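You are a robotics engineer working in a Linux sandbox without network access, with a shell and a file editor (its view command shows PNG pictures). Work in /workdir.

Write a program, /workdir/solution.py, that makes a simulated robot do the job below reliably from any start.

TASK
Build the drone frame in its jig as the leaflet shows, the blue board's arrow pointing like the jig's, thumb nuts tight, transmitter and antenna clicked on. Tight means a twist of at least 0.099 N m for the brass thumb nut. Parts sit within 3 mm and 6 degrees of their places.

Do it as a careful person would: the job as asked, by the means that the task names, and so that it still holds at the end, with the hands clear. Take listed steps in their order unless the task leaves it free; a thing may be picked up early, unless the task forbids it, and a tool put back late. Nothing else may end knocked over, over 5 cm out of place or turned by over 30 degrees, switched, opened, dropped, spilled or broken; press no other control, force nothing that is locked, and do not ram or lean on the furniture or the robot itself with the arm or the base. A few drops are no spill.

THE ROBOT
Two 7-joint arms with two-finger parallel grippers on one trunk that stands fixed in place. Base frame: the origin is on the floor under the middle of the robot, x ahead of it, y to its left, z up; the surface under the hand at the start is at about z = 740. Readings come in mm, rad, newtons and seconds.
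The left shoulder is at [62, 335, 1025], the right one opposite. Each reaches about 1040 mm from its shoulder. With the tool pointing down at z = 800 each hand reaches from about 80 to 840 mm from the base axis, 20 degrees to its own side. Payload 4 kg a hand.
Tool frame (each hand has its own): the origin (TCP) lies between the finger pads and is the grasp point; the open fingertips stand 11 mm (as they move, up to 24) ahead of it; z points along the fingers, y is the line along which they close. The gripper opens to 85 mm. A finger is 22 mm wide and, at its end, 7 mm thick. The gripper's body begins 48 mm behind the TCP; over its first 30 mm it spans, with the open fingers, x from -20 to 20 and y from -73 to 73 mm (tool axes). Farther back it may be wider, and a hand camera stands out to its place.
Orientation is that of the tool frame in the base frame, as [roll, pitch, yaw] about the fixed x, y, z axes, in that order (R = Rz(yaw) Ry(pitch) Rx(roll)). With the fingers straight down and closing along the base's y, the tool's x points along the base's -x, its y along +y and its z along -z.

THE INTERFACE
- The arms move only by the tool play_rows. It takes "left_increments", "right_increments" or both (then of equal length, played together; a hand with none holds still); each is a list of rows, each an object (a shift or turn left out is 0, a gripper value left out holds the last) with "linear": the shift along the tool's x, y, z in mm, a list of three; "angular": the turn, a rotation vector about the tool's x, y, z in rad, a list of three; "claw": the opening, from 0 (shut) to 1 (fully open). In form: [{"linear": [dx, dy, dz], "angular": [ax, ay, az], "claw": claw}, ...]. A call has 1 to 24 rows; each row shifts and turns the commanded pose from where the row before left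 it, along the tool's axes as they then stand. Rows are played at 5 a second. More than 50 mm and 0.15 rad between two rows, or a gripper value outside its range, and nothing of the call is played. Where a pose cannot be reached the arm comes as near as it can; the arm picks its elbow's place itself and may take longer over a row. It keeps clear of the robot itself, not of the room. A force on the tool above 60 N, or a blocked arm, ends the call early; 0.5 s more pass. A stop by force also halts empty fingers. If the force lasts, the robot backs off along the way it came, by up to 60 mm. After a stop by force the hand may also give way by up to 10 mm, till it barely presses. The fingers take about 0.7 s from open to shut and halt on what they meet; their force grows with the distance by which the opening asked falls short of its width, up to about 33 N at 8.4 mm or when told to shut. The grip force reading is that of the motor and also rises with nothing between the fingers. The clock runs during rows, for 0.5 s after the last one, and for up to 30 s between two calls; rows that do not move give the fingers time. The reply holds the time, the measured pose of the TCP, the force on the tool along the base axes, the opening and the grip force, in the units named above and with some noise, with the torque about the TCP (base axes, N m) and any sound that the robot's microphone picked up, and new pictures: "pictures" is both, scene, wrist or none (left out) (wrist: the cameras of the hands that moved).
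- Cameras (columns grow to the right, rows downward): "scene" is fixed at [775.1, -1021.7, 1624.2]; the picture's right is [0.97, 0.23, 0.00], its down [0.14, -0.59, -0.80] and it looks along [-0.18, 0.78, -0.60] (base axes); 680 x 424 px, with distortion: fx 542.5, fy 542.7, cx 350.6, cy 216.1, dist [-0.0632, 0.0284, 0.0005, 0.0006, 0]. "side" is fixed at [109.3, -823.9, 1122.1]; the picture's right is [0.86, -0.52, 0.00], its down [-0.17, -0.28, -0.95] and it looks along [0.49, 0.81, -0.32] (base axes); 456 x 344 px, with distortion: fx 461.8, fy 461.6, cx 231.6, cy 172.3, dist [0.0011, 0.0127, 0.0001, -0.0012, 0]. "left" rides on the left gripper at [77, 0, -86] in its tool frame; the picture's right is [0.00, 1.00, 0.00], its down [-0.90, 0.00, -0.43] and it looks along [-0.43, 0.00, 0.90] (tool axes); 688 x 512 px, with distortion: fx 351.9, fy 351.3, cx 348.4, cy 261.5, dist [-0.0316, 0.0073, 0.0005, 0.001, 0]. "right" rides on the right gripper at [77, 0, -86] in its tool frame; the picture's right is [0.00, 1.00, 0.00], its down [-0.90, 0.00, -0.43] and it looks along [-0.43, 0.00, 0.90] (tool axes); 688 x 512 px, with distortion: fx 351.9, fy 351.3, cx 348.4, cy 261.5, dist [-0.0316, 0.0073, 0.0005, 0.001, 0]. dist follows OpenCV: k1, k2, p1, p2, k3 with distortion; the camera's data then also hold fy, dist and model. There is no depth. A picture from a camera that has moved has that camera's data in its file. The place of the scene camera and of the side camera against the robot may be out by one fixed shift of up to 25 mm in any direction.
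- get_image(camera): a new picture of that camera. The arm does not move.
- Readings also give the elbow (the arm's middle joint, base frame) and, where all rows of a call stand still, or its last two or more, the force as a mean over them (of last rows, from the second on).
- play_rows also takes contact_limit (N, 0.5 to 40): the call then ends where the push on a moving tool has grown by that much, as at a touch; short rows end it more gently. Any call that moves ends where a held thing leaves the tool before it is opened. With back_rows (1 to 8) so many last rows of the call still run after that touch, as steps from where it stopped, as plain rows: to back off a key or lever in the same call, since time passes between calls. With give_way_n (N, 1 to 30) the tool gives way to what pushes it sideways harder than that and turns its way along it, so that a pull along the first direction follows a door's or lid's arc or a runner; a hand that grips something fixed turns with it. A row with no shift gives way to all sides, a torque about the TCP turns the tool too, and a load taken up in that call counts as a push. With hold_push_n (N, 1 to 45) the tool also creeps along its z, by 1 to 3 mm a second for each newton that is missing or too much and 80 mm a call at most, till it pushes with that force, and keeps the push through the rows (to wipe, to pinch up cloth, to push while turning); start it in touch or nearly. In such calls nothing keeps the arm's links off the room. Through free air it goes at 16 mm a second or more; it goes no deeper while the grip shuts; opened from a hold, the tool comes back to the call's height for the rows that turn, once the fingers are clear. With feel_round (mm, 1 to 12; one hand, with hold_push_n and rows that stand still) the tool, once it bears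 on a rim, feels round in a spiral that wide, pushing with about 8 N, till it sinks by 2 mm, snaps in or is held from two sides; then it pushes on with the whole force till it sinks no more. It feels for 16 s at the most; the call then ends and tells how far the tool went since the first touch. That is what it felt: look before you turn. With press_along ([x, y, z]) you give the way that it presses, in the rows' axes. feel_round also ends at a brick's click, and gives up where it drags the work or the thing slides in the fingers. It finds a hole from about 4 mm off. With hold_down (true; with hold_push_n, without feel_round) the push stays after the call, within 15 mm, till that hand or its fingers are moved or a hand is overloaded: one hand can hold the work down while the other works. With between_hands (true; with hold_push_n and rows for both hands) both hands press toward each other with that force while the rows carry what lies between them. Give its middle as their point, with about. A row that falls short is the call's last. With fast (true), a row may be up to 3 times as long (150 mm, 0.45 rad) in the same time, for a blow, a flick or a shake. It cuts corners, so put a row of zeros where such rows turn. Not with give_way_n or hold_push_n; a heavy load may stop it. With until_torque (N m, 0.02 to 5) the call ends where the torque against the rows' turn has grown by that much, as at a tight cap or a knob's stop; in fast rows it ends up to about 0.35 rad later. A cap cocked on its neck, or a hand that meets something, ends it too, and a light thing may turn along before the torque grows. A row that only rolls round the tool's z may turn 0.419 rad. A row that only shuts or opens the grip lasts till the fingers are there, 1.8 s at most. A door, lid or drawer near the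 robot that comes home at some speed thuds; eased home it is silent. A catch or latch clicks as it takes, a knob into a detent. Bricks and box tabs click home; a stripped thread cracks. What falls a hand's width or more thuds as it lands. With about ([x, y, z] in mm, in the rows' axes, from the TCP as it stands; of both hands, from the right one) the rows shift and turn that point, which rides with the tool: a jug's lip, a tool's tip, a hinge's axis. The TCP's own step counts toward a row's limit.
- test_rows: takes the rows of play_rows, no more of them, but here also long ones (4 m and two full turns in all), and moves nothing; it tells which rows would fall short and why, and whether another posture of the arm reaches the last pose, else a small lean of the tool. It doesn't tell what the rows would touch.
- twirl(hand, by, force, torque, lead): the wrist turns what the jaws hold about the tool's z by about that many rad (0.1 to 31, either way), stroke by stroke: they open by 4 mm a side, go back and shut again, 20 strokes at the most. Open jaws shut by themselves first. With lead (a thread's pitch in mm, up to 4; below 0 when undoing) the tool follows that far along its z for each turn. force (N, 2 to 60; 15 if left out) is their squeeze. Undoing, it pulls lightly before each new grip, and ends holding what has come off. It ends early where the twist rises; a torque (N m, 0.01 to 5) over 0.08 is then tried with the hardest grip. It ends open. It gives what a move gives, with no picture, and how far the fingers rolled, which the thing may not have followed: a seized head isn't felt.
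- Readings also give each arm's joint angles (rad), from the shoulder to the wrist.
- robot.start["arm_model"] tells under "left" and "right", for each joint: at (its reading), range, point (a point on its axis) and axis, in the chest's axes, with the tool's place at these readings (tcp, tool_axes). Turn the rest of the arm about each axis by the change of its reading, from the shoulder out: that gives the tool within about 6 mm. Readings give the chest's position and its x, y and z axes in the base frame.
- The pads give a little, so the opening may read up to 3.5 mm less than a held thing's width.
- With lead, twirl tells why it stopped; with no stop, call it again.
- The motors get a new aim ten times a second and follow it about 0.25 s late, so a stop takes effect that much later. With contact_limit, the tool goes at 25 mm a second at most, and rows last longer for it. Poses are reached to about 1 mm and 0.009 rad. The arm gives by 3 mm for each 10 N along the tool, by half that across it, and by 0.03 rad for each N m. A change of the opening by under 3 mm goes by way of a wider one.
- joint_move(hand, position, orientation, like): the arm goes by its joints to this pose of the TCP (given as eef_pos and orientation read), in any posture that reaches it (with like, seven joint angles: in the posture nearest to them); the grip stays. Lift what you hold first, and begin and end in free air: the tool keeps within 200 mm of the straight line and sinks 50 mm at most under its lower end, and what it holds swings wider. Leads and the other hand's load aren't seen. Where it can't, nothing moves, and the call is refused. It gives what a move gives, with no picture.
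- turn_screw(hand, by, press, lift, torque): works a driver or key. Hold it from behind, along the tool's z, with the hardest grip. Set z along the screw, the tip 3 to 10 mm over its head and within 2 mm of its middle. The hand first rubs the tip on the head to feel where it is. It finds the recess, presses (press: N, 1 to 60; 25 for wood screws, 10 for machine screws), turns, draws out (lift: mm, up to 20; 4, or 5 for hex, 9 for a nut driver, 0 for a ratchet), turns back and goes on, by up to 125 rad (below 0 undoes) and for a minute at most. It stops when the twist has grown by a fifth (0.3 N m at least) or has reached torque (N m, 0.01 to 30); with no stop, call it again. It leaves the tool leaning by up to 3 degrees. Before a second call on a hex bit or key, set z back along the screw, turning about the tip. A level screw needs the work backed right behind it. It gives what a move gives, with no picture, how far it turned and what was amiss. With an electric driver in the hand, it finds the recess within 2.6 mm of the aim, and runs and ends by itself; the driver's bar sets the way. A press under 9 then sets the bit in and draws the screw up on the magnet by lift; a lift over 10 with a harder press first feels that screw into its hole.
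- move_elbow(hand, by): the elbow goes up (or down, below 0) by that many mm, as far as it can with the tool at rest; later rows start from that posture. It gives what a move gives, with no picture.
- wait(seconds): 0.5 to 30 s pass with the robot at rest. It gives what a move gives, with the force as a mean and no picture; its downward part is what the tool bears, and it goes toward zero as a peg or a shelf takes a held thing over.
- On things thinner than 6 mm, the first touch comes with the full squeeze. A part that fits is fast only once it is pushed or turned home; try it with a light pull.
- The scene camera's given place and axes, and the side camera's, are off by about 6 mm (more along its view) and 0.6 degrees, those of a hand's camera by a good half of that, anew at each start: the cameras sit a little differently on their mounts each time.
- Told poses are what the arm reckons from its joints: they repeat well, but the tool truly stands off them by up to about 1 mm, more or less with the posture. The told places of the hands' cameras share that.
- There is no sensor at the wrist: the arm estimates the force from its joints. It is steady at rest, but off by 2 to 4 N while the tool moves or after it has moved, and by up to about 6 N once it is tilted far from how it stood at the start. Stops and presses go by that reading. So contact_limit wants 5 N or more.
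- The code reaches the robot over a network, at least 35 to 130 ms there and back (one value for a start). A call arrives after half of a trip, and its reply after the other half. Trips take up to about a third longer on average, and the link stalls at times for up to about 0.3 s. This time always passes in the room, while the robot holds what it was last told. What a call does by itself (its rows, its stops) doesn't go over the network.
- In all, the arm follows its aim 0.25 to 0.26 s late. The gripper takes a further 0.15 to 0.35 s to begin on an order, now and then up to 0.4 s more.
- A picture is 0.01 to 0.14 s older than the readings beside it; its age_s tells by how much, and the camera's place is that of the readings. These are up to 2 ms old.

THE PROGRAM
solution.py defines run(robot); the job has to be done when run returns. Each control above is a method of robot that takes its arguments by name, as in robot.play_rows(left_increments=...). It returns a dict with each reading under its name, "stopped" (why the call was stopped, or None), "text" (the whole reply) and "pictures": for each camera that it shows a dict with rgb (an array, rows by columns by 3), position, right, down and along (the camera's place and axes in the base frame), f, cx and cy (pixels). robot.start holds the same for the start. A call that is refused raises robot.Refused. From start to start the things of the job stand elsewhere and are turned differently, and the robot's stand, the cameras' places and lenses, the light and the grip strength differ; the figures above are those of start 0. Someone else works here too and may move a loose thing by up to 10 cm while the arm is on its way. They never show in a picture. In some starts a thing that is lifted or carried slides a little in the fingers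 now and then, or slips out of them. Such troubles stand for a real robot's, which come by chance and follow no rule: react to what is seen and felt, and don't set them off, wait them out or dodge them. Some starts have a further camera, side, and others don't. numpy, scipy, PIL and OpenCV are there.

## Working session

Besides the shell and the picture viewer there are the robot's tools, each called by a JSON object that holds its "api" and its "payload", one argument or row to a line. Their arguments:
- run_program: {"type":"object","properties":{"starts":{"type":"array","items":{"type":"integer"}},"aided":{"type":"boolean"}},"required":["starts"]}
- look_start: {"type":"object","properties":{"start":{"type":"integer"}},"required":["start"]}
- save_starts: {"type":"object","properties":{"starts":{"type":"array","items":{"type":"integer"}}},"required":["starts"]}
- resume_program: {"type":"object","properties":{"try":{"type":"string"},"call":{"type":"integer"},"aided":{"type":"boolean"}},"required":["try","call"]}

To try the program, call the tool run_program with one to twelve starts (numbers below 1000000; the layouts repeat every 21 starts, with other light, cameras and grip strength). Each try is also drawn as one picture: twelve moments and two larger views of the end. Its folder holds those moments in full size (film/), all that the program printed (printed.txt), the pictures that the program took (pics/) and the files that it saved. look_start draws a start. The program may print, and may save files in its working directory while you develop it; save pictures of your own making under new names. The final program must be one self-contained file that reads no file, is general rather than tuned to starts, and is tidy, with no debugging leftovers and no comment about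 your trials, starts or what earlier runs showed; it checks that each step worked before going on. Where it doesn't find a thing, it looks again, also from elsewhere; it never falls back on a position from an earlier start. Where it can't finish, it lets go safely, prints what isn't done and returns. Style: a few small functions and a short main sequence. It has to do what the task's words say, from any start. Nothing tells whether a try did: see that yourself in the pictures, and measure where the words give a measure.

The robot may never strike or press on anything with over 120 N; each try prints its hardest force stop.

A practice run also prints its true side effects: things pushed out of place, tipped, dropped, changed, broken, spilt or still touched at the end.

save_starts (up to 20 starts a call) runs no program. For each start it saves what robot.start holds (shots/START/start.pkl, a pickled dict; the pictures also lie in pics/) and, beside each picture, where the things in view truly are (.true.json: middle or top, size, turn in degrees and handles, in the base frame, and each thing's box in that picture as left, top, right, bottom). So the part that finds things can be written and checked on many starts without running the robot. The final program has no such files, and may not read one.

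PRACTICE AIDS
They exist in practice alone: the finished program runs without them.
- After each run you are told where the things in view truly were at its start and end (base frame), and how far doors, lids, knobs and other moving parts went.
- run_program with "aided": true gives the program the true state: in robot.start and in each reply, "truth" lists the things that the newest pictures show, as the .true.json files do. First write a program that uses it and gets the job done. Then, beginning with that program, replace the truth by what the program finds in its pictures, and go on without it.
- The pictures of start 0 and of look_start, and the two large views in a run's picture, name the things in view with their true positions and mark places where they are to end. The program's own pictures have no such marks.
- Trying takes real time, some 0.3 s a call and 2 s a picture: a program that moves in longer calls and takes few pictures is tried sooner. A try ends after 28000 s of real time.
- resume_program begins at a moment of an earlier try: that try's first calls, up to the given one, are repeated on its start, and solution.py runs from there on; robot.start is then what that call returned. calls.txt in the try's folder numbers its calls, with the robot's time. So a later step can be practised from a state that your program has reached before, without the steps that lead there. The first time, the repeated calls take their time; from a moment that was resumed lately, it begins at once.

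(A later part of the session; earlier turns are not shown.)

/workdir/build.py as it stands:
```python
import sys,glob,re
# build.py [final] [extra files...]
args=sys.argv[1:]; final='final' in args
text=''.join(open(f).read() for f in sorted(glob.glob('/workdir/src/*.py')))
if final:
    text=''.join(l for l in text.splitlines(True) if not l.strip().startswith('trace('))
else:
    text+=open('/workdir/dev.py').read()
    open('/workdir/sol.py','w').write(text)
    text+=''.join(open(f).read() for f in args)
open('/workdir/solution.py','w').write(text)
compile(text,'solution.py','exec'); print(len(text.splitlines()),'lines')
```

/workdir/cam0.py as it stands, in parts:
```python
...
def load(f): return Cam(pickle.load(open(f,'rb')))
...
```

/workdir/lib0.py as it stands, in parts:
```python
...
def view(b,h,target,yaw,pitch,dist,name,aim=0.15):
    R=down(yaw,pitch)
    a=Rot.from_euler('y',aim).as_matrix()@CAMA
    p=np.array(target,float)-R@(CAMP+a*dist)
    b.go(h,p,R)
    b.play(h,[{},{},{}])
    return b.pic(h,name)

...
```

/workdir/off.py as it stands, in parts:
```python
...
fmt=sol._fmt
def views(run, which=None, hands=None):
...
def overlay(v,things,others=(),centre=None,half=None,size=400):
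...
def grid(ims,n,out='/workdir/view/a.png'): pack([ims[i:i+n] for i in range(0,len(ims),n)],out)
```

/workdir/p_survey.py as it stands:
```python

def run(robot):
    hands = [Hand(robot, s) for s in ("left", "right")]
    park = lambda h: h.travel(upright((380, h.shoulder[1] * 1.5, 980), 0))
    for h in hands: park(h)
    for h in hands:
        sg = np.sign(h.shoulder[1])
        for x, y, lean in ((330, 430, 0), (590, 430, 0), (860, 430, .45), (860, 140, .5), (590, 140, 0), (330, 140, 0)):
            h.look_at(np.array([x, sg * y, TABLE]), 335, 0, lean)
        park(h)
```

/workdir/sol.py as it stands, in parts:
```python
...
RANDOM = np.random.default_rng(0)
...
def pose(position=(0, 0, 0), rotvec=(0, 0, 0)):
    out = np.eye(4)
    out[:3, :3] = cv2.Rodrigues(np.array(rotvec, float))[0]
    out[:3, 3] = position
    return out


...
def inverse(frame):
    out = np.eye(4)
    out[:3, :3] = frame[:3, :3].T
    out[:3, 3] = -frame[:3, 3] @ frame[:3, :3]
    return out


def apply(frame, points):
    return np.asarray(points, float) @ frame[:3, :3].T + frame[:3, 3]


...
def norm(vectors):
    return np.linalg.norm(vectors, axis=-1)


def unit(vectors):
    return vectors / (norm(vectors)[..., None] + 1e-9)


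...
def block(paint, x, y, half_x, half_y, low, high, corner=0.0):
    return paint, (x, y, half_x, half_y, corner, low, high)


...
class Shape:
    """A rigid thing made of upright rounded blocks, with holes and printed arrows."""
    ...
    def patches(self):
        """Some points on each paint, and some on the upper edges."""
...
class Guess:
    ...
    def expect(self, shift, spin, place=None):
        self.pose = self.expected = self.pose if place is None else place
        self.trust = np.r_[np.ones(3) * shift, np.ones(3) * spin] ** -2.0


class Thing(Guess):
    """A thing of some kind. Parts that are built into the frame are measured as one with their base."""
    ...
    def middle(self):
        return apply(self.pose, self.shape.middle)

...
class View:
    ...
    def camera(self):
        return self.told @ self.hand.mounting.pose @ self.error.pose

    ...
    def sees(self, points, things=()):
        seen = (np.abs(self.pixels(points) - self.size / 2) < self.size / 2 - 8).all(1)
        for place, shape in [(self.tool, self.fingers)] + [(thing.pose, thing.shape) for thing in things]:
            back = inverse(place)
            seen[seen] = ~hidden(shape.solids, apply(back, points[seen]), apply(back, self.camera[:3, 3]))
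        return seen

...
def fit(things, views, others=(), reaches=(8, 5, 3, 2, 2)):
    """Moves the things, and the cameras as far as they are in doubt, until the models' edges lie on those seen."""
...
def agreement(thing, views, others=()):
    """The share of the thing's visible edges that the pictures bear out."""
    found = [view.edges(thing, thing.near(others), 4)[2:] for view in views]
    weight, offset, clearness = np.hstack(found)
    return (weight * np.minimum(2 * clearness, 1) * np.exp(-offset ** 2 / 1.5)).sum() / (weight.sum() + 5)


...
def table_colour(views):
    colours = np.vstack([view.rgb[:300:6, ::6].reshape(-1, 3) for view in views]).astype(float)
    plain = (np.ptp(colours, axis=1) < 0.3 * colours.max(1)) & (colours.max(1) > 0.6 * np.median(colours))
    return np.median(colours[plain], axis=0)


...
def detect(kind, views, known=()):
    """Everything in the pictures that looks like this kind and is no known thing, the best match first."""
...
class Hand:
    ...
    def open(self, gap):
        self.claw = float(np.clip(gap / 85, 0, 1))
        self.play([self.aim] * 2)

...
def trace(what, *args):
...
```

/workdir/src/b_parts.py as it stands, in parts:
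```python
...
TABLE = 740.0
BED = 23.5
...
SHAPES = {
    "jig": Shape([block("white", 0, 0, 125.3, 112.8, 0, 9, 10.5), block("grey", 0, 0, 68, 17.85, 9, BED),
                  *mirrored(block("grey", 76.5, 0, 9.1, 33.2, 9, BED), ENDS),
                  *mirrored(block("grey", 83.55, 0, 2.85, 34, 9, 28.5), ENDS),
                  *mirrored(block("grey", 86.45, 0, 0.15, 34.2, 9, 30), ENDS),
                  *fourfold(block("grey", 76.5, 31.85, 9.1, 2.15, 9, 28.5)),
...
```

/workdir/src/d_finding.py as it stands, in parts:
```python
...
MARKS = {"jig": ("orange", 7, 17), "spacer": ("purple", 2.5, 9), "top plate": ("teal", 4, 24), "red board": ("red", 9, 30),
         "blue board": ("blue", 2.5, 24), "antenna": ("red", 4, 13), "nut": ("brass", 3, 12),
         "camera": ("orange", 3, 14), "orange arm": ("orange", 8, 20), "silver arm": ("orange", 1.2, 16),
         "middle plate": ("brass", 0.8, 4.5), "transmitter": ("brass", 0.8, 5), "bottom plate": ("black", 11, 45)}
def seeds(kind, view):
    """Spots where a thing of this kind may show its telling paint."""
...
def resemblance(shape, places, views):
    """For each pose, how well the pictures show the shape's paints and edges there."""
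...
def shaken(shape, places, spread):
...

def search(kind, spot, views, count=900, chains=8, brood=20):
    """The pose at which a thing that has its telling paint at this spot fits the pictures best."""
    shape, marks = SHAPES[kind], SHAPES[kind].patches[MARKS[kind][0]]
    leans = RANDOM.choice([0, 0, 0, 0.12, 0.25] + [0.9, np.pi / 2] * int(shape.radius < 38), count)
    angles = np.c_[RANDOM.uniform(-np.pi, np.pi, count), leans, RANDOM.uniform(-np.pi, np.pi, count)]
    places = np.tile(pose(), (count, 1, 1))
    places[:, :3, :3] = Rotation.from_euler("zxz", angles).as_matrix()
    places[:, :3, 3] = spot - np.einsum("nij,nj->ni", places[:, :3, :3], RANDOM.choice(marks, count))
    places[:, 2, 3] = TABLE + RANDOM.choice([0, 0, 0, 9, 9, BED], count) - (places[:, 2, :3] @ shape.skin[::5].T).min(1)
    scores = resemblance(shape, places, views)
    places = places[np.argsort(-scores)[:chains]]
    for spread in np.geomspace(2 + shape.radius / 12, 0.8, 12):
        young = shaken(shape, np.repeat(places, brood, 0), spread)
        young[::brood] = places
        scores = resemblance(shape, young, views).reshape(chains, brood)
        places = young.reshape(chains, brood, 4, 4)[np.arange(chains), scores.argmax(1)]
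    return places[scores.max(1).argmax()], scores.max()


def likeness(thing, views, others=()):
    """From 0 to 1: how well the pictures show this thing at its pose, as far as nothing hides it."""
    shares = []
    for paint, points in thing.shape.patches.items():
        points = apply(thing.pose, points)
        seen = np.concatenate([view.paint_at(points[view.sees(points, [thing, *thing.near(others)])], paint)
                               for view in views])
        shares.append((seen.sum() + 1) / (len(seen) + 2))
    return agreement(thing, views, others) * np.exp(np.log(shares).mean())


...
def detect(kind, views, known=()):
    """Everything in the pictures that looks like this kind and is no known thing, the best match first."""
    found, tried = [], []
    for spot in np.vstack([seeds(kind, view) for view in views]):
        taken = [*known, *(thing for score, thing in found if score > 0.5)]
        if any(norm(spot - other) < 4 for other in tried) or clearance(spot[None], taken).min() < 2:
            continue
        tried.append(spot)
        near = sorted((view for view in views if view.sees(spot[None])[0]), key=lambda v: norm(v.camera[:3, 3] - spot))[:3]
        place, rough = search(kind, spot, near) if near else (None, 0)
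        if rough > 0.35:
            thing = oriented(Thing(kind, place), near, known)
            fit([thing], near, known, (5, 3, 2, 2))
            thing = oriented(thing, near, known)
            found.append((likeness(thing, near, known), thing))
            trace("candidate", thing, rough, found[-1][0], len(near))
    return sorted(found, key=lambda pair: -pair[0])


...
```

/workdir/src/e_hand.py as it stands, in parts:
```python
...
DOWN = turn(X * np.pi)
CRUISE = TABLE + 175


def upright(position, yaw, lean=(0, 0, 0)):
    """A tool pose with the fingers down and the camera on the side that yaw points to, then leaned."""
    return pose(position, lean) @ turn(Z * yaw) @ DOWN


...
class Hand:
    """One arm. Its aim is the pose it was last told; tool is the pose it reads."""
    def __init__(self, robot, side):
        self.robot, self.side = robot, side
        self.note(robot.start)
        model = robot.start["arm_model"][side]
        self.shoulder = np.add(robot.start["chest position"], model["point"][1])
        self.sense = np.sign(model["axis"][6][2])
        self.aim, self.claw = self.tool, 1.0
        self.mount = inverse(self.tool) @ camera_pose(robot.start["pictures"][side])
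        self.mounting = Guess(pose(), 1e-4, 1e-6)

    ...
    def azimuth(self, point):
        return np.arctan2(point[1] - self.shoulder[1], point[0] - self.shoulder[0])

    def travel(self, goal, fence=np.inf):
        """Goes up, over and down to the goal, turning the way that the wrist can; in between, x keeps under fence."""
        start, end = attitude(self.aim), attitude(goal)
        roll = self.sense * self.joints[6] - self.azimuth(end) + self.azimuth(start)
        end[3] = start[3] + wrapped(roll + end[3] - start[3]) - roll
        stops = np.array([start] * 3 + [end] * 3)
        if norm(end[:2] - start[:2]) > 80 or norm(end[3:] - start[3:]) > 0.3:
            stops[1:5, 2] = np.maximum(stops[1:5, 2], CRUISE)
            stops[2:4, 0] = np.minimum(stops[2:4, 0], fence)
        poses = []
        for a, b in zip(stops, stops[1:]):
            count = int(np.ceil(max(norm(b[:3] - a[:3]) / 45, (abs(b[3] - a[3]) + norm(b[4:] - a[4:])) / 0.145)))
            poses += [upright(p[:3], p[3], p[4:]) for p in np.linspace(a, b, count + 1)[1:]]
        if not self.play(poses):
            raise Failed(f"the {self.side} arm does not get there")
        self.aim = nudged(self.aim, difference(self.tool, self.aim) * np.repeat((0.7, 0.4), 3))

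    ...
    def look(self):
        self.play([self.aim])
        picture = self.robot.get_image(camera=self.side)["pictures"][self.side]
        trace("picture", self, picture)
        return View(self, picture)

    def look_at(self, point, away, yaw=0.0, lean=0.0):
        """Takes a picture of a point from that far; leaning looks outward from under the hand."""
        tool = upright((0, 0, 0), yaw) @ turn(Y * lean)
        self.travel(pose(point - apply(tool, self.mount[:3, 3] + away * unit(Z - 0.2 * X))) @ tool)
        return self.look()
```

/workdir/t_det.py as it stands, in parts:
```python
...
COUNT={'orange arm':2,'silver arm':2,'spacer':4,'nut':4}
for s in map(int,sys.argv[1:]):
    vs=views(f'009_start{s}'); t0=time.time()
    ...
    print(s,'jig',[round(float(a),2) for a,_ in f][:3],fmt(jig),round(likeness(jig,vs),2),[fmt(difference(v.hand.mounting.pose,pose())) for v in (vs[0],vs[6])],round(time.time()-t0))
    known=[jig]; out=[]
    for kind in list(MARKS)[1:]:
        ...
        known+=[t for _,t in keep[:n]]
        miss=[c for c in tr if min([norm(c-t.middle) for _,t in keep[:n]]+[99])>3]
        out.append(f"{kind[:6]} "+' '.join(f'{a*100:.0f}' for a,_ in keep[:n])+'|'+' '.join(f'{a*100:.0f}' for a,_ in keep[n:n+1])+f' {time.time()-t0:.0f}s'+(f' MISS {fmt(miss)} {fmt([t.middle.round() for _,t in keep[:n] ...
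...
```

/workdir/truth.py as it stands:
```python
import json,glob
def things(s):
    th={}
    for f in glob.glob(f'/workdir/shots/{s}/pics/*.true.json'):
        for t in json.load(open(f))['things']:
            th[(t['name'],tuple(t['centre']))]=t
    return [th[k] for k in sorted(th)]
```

```bash
cd /workdir; python - <<'E'
s=open('/workdir/src/d_finding.py').read()
a=s.index('def search('); b=s.index('def likeness(')
s=s[:a]+'''def lowest(shape, places):
    return places[..., 2, 3] + (places[..., 2, :3] @ shape.skin[::3].T).min(-1)


def search(kind, eye, spot, views, count=1000, chains=8, brood=20):
    """The pose at which a thing that shows its telling paint on the ray from eye to spot fits the pictures best."""
    shape, marks = SHAPES[kind], SHAPES[kind].patches[MARKS[kind][0]]
    leans = np.repeat([0, 0, 0, 0, 0.1, 0.25] + ([0.8, np.pi / 2] if shape.radius < 38 else [0.2, 0.3]), count // chains)
    angles = np.c_[RANDOM.uniform(-np.pi, np.pi, count), leans, RANDOM.uniform(-np.pi, np.pi, count)]
    places = np.tile(pose(), (count, 1, 1))
    places[:, :3, :3] = Rotation.from_euler("zxz", angles).as_matrix()
    heights = TABLE + RANDOM.choice([0, 0, 9, 11, BED], count) - lowest(shape, places)
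    marks = np.einsum("nij,nj->ni", places[:, :3, :3], RANDOM.choice(marks, count))
    places[:, :3, 3] = eye + np.outer(heights + marks[:, 2] - eye[2], spot - eye) / (spot - eye)[2] - marks
    for spread in np.geomspace(2 + shape.radius / 8, 0.7, 14):
        scores = resemblance(shape, places, views) * (lowest(shape, places) > TABLE - 6) * (places[:, 2, 2] + 12) / 13
        scores = scores.reshape(chains, -1)
        best = places.reshape(chains, -1, 4, 4)[np.arange(chains), scores.argmax(1)]
        if scores.max() < 0.3 - spread / 100:
            break
        places = shaken(shape, np.repeat(best, brood, 0), spread)
        places[::brood] = best
    return best[scores.max(1).argmax()], scores.max()


'''+s[b:]
s=s.replace('''    for spot in np.vstack([seeds(kind, view) for view in views]):
''','''    for eye, spot in [(view.camera[:3, 3], spot) for view in views for spot in seeds(kind, view)]:
''').replace("search(kind, spot, near)","search(kind, eye, spot, near)").replace("norm(spot - other) < 4 for","norm(spot - other) < 3 + 2 * MARKS[kind][1] for")
open('/workdir/src/d_finding.py','w').write(s)
s=open('/workdir/t_det.py').read()
s=s.replace("+[99])>3]","+[99])>6]").replace("known=[jig]; out=[]","known=[jig]; out=[]; ims=[]")
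s=s.replace("        miss=[","""        if kind in SHOW:
            for sc,t in keep[:n+1]:
                v=min((v for v in vs if v.sees(t.middle[None])[0]),key=lambda v:norm(v.camera[:3,3]-t.middle),default=vs[0])
                im=overlay(v,[t],known,half=t.shape.radius*1.1+10,size=150); cv2.putText(im,f'{kind[:6]} {sc*100:.0f}',(2,12),0,.45,(0,255,255)); ims.append(im)
        miss=[""").replace("for s in map","SHOW=('nut','silver arm','transmitter','antenna')\nfor s in map")
s+="    grid(ims,12,f'view/det{s}.png')\n"
open('/workdir/t_det.py','w').write(s)
E
python build.py p_survey.py; export OMP_NUM_THREADS=1 OPENBLAS_NUM_THREADS=1; (timeout 550 python t_det.py 105 106 107 108 109 > /tmp/a.txt 2>&1 &  timeout 550 python t_det.py 110 111 112 113 114 > /tmp/b.txt 2>&1; wait); cat /tmp/a.txt /tmp/b.txt | cut -c1-420; python -c "
from off import *
grid([cv2.imread(f'view/det{s}.png') for s in range(105,113)],1)"
```

```text
748 lines
105 jig [0.43, 0.06, 0.06] <jig [586.41 101.34 739.71 y-90.0 t0.0,-0.0]> 0.68 ['(-2.46 5.31 5.69 -0.32 0.10 -0.08)', '(2.52 1.83 -3.69 -0.10 -0.16 0.27)'] 4
    spacer 69 61 61 28|18 1s MISS [[455.0, -277.0, 763.0]] [[653.0, -376.0, 757.0], [791.0, -126.0, 755.0], [671.0, 26.0, 763.0], [903.0, 76.0, 753.0]]; top pl 84|14 1s; red bo 82|30 0s; blue b 69|22 1s; antenn 34|19 1s; nut 75 70 66 49|32 1s MISS [[352.0, -318.0, 745.0]] [[489.0, -240.0, 755.0], [758.0, -347.0, 747.0], [557.0, 139.0, 754.0], [351.0, -313.0, 741.0]]; camera 70|26 3s; orange 62 55|13 2s; silver 54 54|
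106 jig [0.35, 0.09, 0.08] <jig [586.54 -46.74 739.85 y-89.9 t0.0,-0.0]> 0.67 ['(-1.50 0.61 5.60 -0.05 0.20 0.31)', '(1.23 3.86 6.30 0.02 0.36 0.09)'] 3
    spacer 69 66 63 45|39 0s MISS [[625.0, -444.0, 763.0], [710.0, -278.0, 755.0]] [[670.0, -371.0, 755.0], [401.0, -314.0, 754.0], [718.0, -269.0, 752.0], [720.0, -274.0, 745.0]]; top pl 59|15 0s; red bo 83|26 0s; blue b 65|13 1s; antenn 15|15 1s; nut 75 74 73 62|32 1s; camera 61|20 4s; orange 60 59|12 1s; silver 53 46|43 18s; middle 50|22 14s; transm 60|43 6s; bottom 70|29 9s
107 jig [0.62, 0.1, 0.08] <jig [637.18 100.06 739.49 y-90.0 t0.0,-0.0]> 0.72 ['(0.40 0.36 2.49 -0.28 -0.30 0.25)', '(-0.25 1.86 -2.33 -0.16 0.10 0.05)'] 4
    spacer 71 65 63 61|26 1s; top pl 63|20 1s; red bo 68|33 1s MISS [[460.0, 493.0, 754.0]] [[454.0, 496.0, 746.0]]; blue b 70|17 1s; antenn 38|21 1s; nut 71 66 65 49|28 1s; camera 70|25 3s; orange 59 55|12 1s; silver 49 41|41 16s MISS [[611.0, -120.0, 757.0]] [[460.0, 103.0, 756.0], [787.0, -168.0, 757.0]]; middle 54|21 9s; transm 51|35 6s; bottom 64|29 13s
108 jig [0.48, 0.07, 0.05] <jig [585.12 99.68 739.92 y-90.1 t0.0,-0.0]> 0.7 ['(-2.68 0.14 3.18 -0.36 0.15 -0.12)', '(2.64 3.14 0.08 0.35 0.24 0.15)'] 5
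    spacer 77 74 71 58|35 1s; top pl 85|16 1s; red bo 85|24 1s; blue b 66|32 1s; antenn 47|30 1s; nut 81 78 76 71|26 1s; camera 66|24 5s; orange 63 61|14 2s; silver 60 54|45 15s; middle 65|22 13s; transm 54|29 8s; bottom 70|25 6s
109 jig [0.56, 0.09, 0.09] <jig [586.51 -52.57 739.39 y-90.0 t-0.0,0.0]> 0.68 ['(-1.90 -1.63 4.45 -0.10 -0.33 0.04)', '(1.95 1.74 3.98 0.28 -0.12 -0.05)'] 3
    spacer 80 77 76 63|25 1s; top pl 90|16 1s; red bo 71|26 0s; blue b 70|23 2s; antenn 53|11 1s; nut 85 82 81 79|30 1s; camera 74|36 5s; orange 67 65|14 1s; silver 62 61|47 16s; middle 70|23 11s; transm 56|39 8s; bottom 65|22 9s
110 jig [0.37, 0.13, 0.07] <jig [637.82 50.67 739.69 y-90.0 t0.0,0.0]> 0.69 ['(-1.70 2.28 1.74 0.13 0.34 0.01)', '(1.50 2.05 7.20 -0.02 -0.03 -0.01)'] 4
    spacer 74 71 68 52|14 1s; top pl 64|14 1s; red bo 81|26 0s; blue b 67|15 1s; antenn 36|31 1s; nut 73 71 71 69|25 1s; camera 58|27 3s; orange 63 53|17 2s; silver 52 39|32 13s MISS [[414.0, -95.0, 757.0]] [[690.0, -160.0, 757.0], [382.0, 59.0, 756.0]]; middle 59|18 5s; transm 51|29 4s; bottom 62|23 11s
111 jig [0.48, 0.12, 0.08] <jig [637.55 -49.19 739.64 y-90.0 t-0.0,0.0]> 0.71 ['(-1.16 3.86 -2.56 -0.03 0.00 0.05)', '(1.12 -1.44 -2.91 -0.05 0.01 -0.11)'] 4
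    spacer 81 73 71 61|19 1s; top pl 91|16 1s; red bo 82|26 0s; blue b 77|20 1s; antenn 15|15 1s; nut 77 72 66 65|32 1s; camera 74|25 5s; orange 67 65|11 2s; silver 57 42|39 24s MISS [[430.0, -64.0, 757.0]] [[764.0, -252.0, 758.0], [400.0, -153.0, 757.0]]; middle 68|17 12s; transm 63|52 10s; bottom 63|22 13s
112 jig [0.47, 0.11, 0.07] <jig [637.26 99.70 739.65 y-90.0 t0.0,-0.0]> 0.72 ['(-1.38 2.33 -3.77 -0.05 -0.29 0.33)', '(1.61 0.06 -6.06 -0.11 0.17 -0.35)'] 5
    spacer 77 76 72 68|21 1s MISS [[720.0, -304.0, 763.0]] [[446.0, -214.0, 755.0], [495.0, -132.0, 754.0], [582.0, -341.0, 755.0], [715.0, -319.0, 755.0]]; top pl 72|16 1s; red bo 80|27 1s; blue b 66|21 2s; antenn 51|27 1s; nut 69 69 68 50|31 1s; camera 62|32 5s; orange 67 65|11 2s; silver 50 47|47 16s MISS [[426.0, -1.0, 757.0]] [[652.0, -113.0, 757.0], [693.0, -378.0, 757.0]]; middle 49|28 18s; transm 59|35 8s; bo
113 jig [0.62, 0.11, 0.09] <jig [636.76 96.76 739.61 y-89.9 t0.0,0.0]> 0.69 ['(0.08 -0.60 -2.32 -0.02 -0.13 -0.05)', '(-0.09 1.38 0.09 -0.06 0.10 0.09)'] 4
    spacer 71 70 67 46|17 1s MISS [[636.0, -288.0, 764.0]] [[675.0, -361.0, 755.0], [418.0, -64.0, 754.0], [682.0, -147.0, 755.0], [630.0, -291.0, 764.0]]; top pl 69|16 1s; red bo 80|29 1s; blue b 49|25 2s; antenn 44|30 1s; nut 76 69 63 61|34 1s; camera 68|32 3s; orange 65 64|15 2s; silver 49 49|35 12s; middle 63|21 14s; transm 57|37 8s; bottom 73|22 12s
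114 jig [0.47, 0.1, 0.08] <jig [585.53 98.93 739.96 y-90.0 t-0.0,0.0]> 0.71 ['(1.01 5.15 3.01 0.37 -0.03 0.10)', '(-1.13 -2.02 8.74 0.24 -0.07 -0.01)'] 4
    spacer 78 76 73 56|22 1s; top pl 81|15 1s; red bo 84|28 1s; blue b 59|17 2s; antenn 43|31 1s; nut 76 74 70 70|24 1s; camera 59|19 4s; orange 67 63|9 2s; silver 59 55|52 18s MISS [[336.0, -53.0, 757.0]] [[273.0, -229.0, 758.0], [637.0, -118.0, 758.0]]; middle 63|16 11s; transm 53|38 6s; bottom 58|20 5s
```

View /workdir/view/a.png

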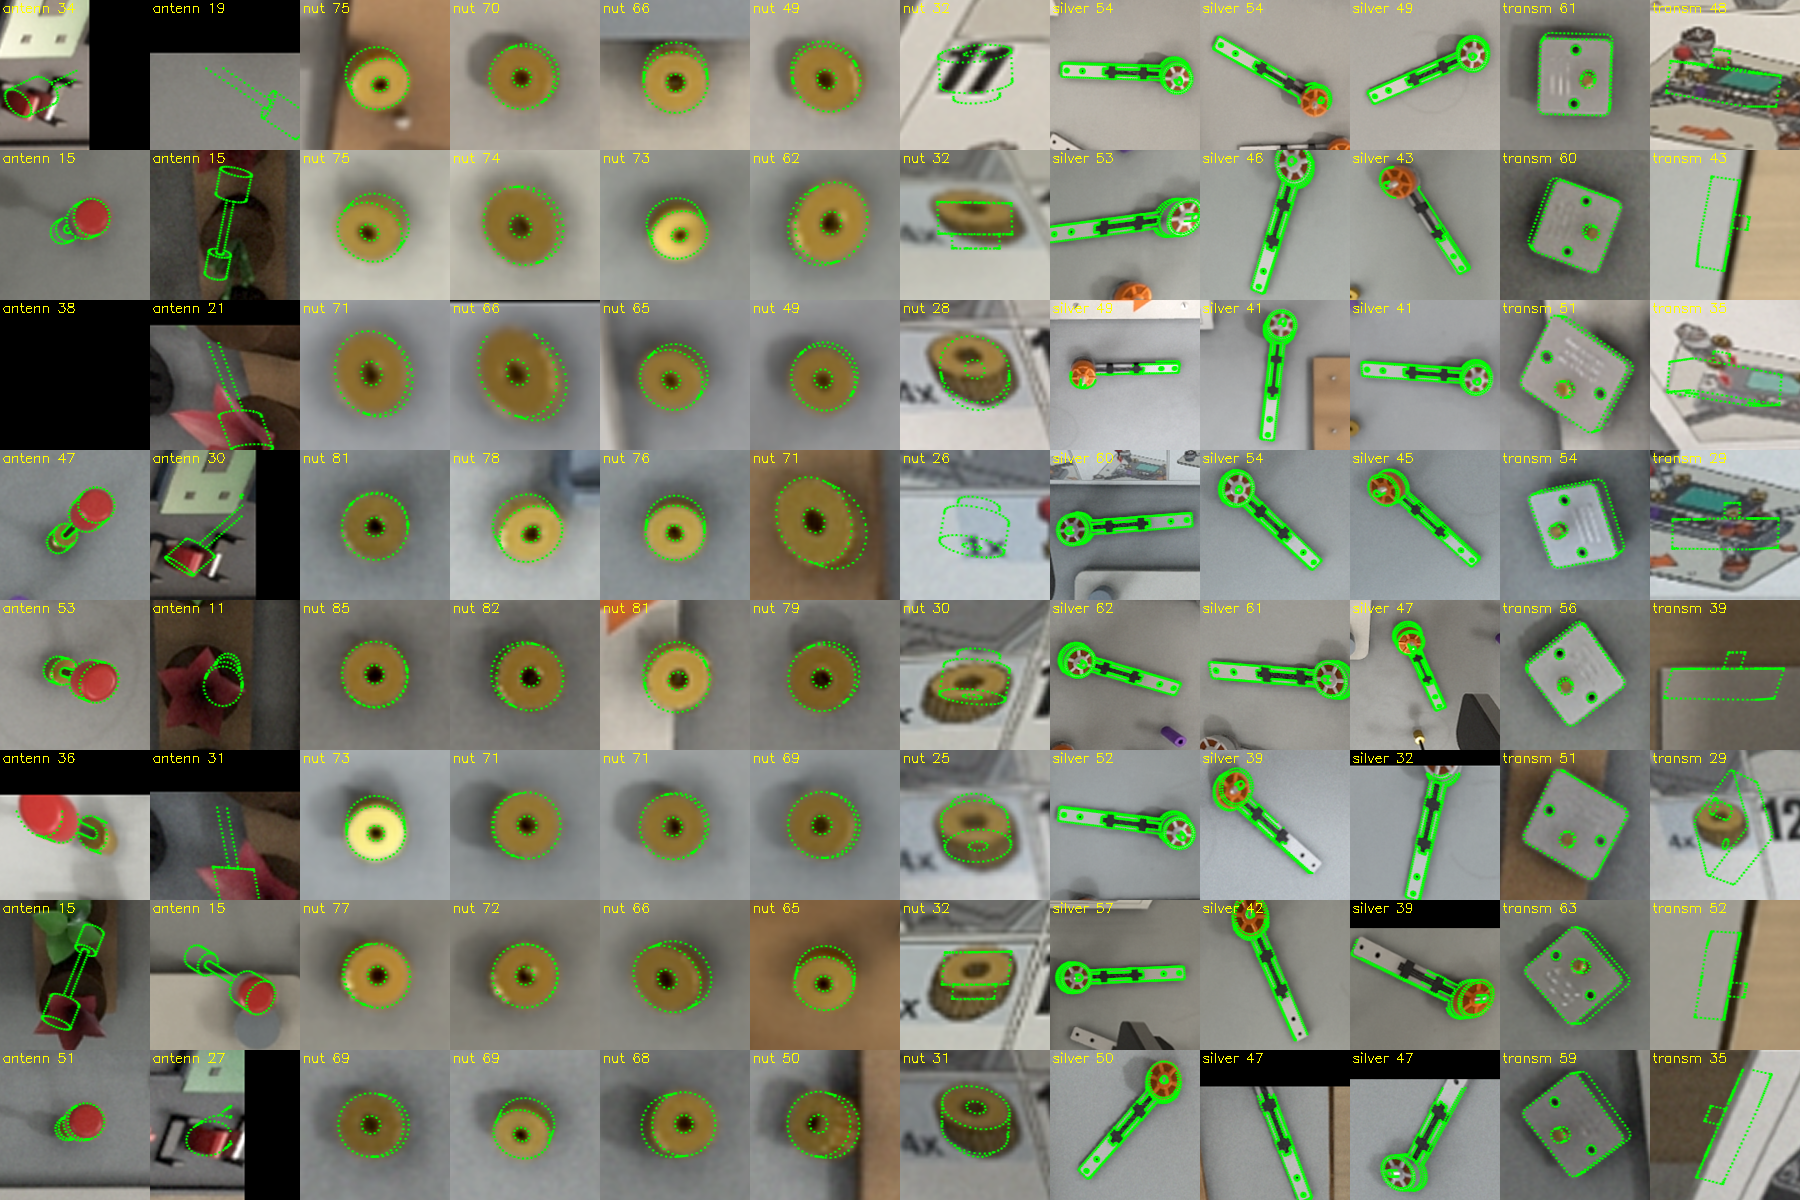

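```bash
cd /workdir; export OMP_NUM_THREADS=1 OPENBLAS_NUM_THREADS=1; cat >> off.py <<'E'
def surveyed(s,run='009'):
    vs=views(f'{run}_start{s}'); k,m=pickle.load(open(f'/workdir/view/det{s}.pkl','rb'))
    for h,p in zip((vs[0].hand,vs[6].hand),m): h.grey=table_colour([v for v in vs if v.hand is h]); h.mounting.expect(1e-4,1e-6,p)
    for v in vs: v.error.expect(.4,.001)
    return vs,[Thing(*a) for a in k]
E
python - <<'E'
from off import *
SHAPES['leaflet']=Shape([block('white',0,152,215,152,-0.5,0)],step=8)
ims=[]
for s in (105,106,109,110,113):
    vs,k=surveyed(s); jig=k[0]
    L=Thing('leaflet',jig.pose@pose((0,190,0),X*np.radians(61)),20,.05)
    fit([L],[vs[i] for i in (2,3,8,9)],(),(14,14,10,8,5,3,2))
    print(s,fmt(inverse(jig.pose)@L.pose),agreement(L,[vs[i] for i in (2,3,8,9)]))
    if s==106:
        ims+=[overlay(vs[i],[L],size=400) for i in (2,3,9)]
        a=[t for t in k if t.kind=='antenna'][0]; print(fmt(a))
        ims+=[overlay(v,[a],half=45,size=300) for v in vs if v.sees(a.middle[None])[0]]
grid(ims,3)
print(pickle.load(open('dims1.pkl','rb'))[0]['ant'],pickle.load(open('dims1.pkl','rb'))[1]['ant'][:3,3])
E
```

```text
105 [2.64 187.88 -1.32 y1.2 t60.1,-1.1] 0.2725133518912583
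106 [-2.35 188.50 0.20 y-0.1 t60.2,0.2] 0.37355997766722915
<antenna [802.89 -425.89 739.13 y19.8 t13.6,1.0]>
109 [8.78 192.80 13.46 y1.6 t66.0,2.5] 0.6870401825453265
110 [3.50 190.61 10.32 y2.2 t60.4,1.0] 0.4835708635223758
113 [-0.34 192.03 8.31 y-0.9 t57.4,2.0] 0.6709815460872084
{'r': np.float64(5.876453375511429), 't': np.float64(12.766264959857414), 'sr': np.float64(1.8561547216967966), 'hr': np.float64(7.876661755957334), 'h0': np.float64(44.02487919406879), 'h1': np.float64(55.98370349964543)} [ 655.75856049 -372.23417541  739.43034677]
```

View /workdir/view/a.png

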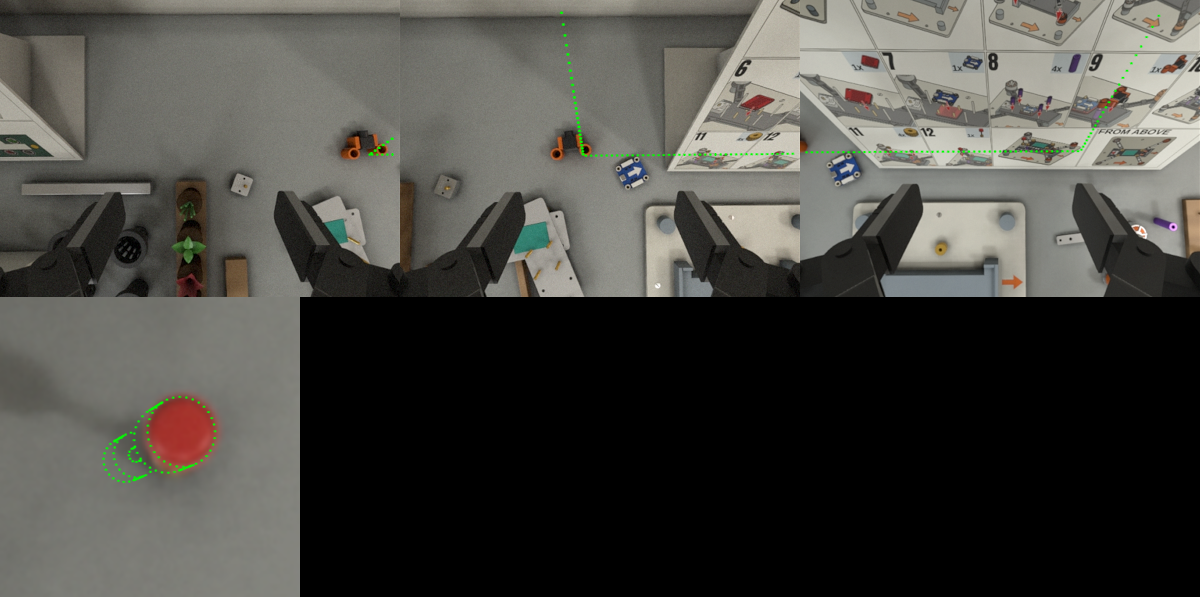

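```bash
cd /workdir; python - <<'E'
s=open('/workdir/src/e_hand.py').read()
a=s.index('    def look_at(')
s=s[:a]+'''    def look_at(self, point, away, yaw=0.0):
        """Takes a picture of a point from that far, leaning outward as much as the reach demands."""
        for lean in np.arange(0, 1, 0.1):
            tool = upright((0, 0, 0), yaw, lean * unit(np.cross(point - self.shoulder, Z)))
            tool = pose(point - apply(tool, self.mount[:3, 3] + away * unit(Z - 0.2 * X))) @ tool
            if self.stretch(tool) < REACH - 30 and tool[0, 3] < self.fence + 0.5 * (tool[2, 3] - CRUISE):
                break
        self.travel(tool)
        return self.look()
'''
s=s.replace("CRUISE = TABLE + 175\n","CRUISE = TABLE + 175\nWRIST, REACH = 309.5, 724.0\n")
s=s.replace('''    def travel(self, goal, fence=np.inf):
        """Goes up, over and down to the goal, turning the way that the wrist can; in between, x keeps under fence."""
''','''    def stretch(self, tool):
        return norm(tool[..., :3, 3] - WRIST * tool[..., :3, 2] - self.shoulder)

    def drawn_in(self, tool):
        """The pose, pulled toward the shoulder if it is out of reach."""
        inward = unit((self.shoulder - tool[:3, 3]) * (1, 1, 0))
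        return pose(inward * max(self.stretch(tool) - REACH, 0)) @ tool

    def travel(self, goal):
        """Goes up, over and down to the goal, this side of the fence, turning the way that the wrist can."""
''').replace("np.minimum(stops[2:4, 0], fence)","np.minimum(stops[2:4, 0], self.fence)").replace("poses += [upright(p[:3], p[3], p[4:]) for","poses += [self.drawn_in(upright(p[:3], p[3], p[4:])) for").replace("self.aim, self.claw = self.tool, 1.0","self.aim, self.claw, self.fence = self.tool, 1.0, 720.0")
open('/workdir/src/e_hand.py','w').write(s)
E
cat > p_survey.py <<'E'

def run(robot):
    hands = [Hand(robot, s) for s in ("left", "right")]
    park = lambda h: h.travel(upright((380, h.shoulder[1] * 1.5, 980), 0))
    for h in hands: park(h)
    views = []
    for h in hands:
        sg = np.sign(h.shoulder[1])
        mine = [h.look_at(np.array([x, sg * y, TABLE]), 335) for x, y in ((400, 470), (620, 470), (850, 470), (850, 280), (620, 280), (850, 95), (620, 95), (400, 95), (400, 280))]
        h.grey = table_colour(mine)
        views += mine
        park(h)
    jig = detect("jig", views)[0][1]
    trace("jig", jig)
    for h in hands:
        point = jig.middle + 50 * unit((h.shoulder - jig.middle) * (1, 1, 0))
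        for yaw, away in ((-2, 250), (0, 230), (2, 250)):
            h.look_at(point, away, h.azimuth(point) + yaw)
        park(h)
E
python build.py p_survey.py
```

```text
770 lines
```

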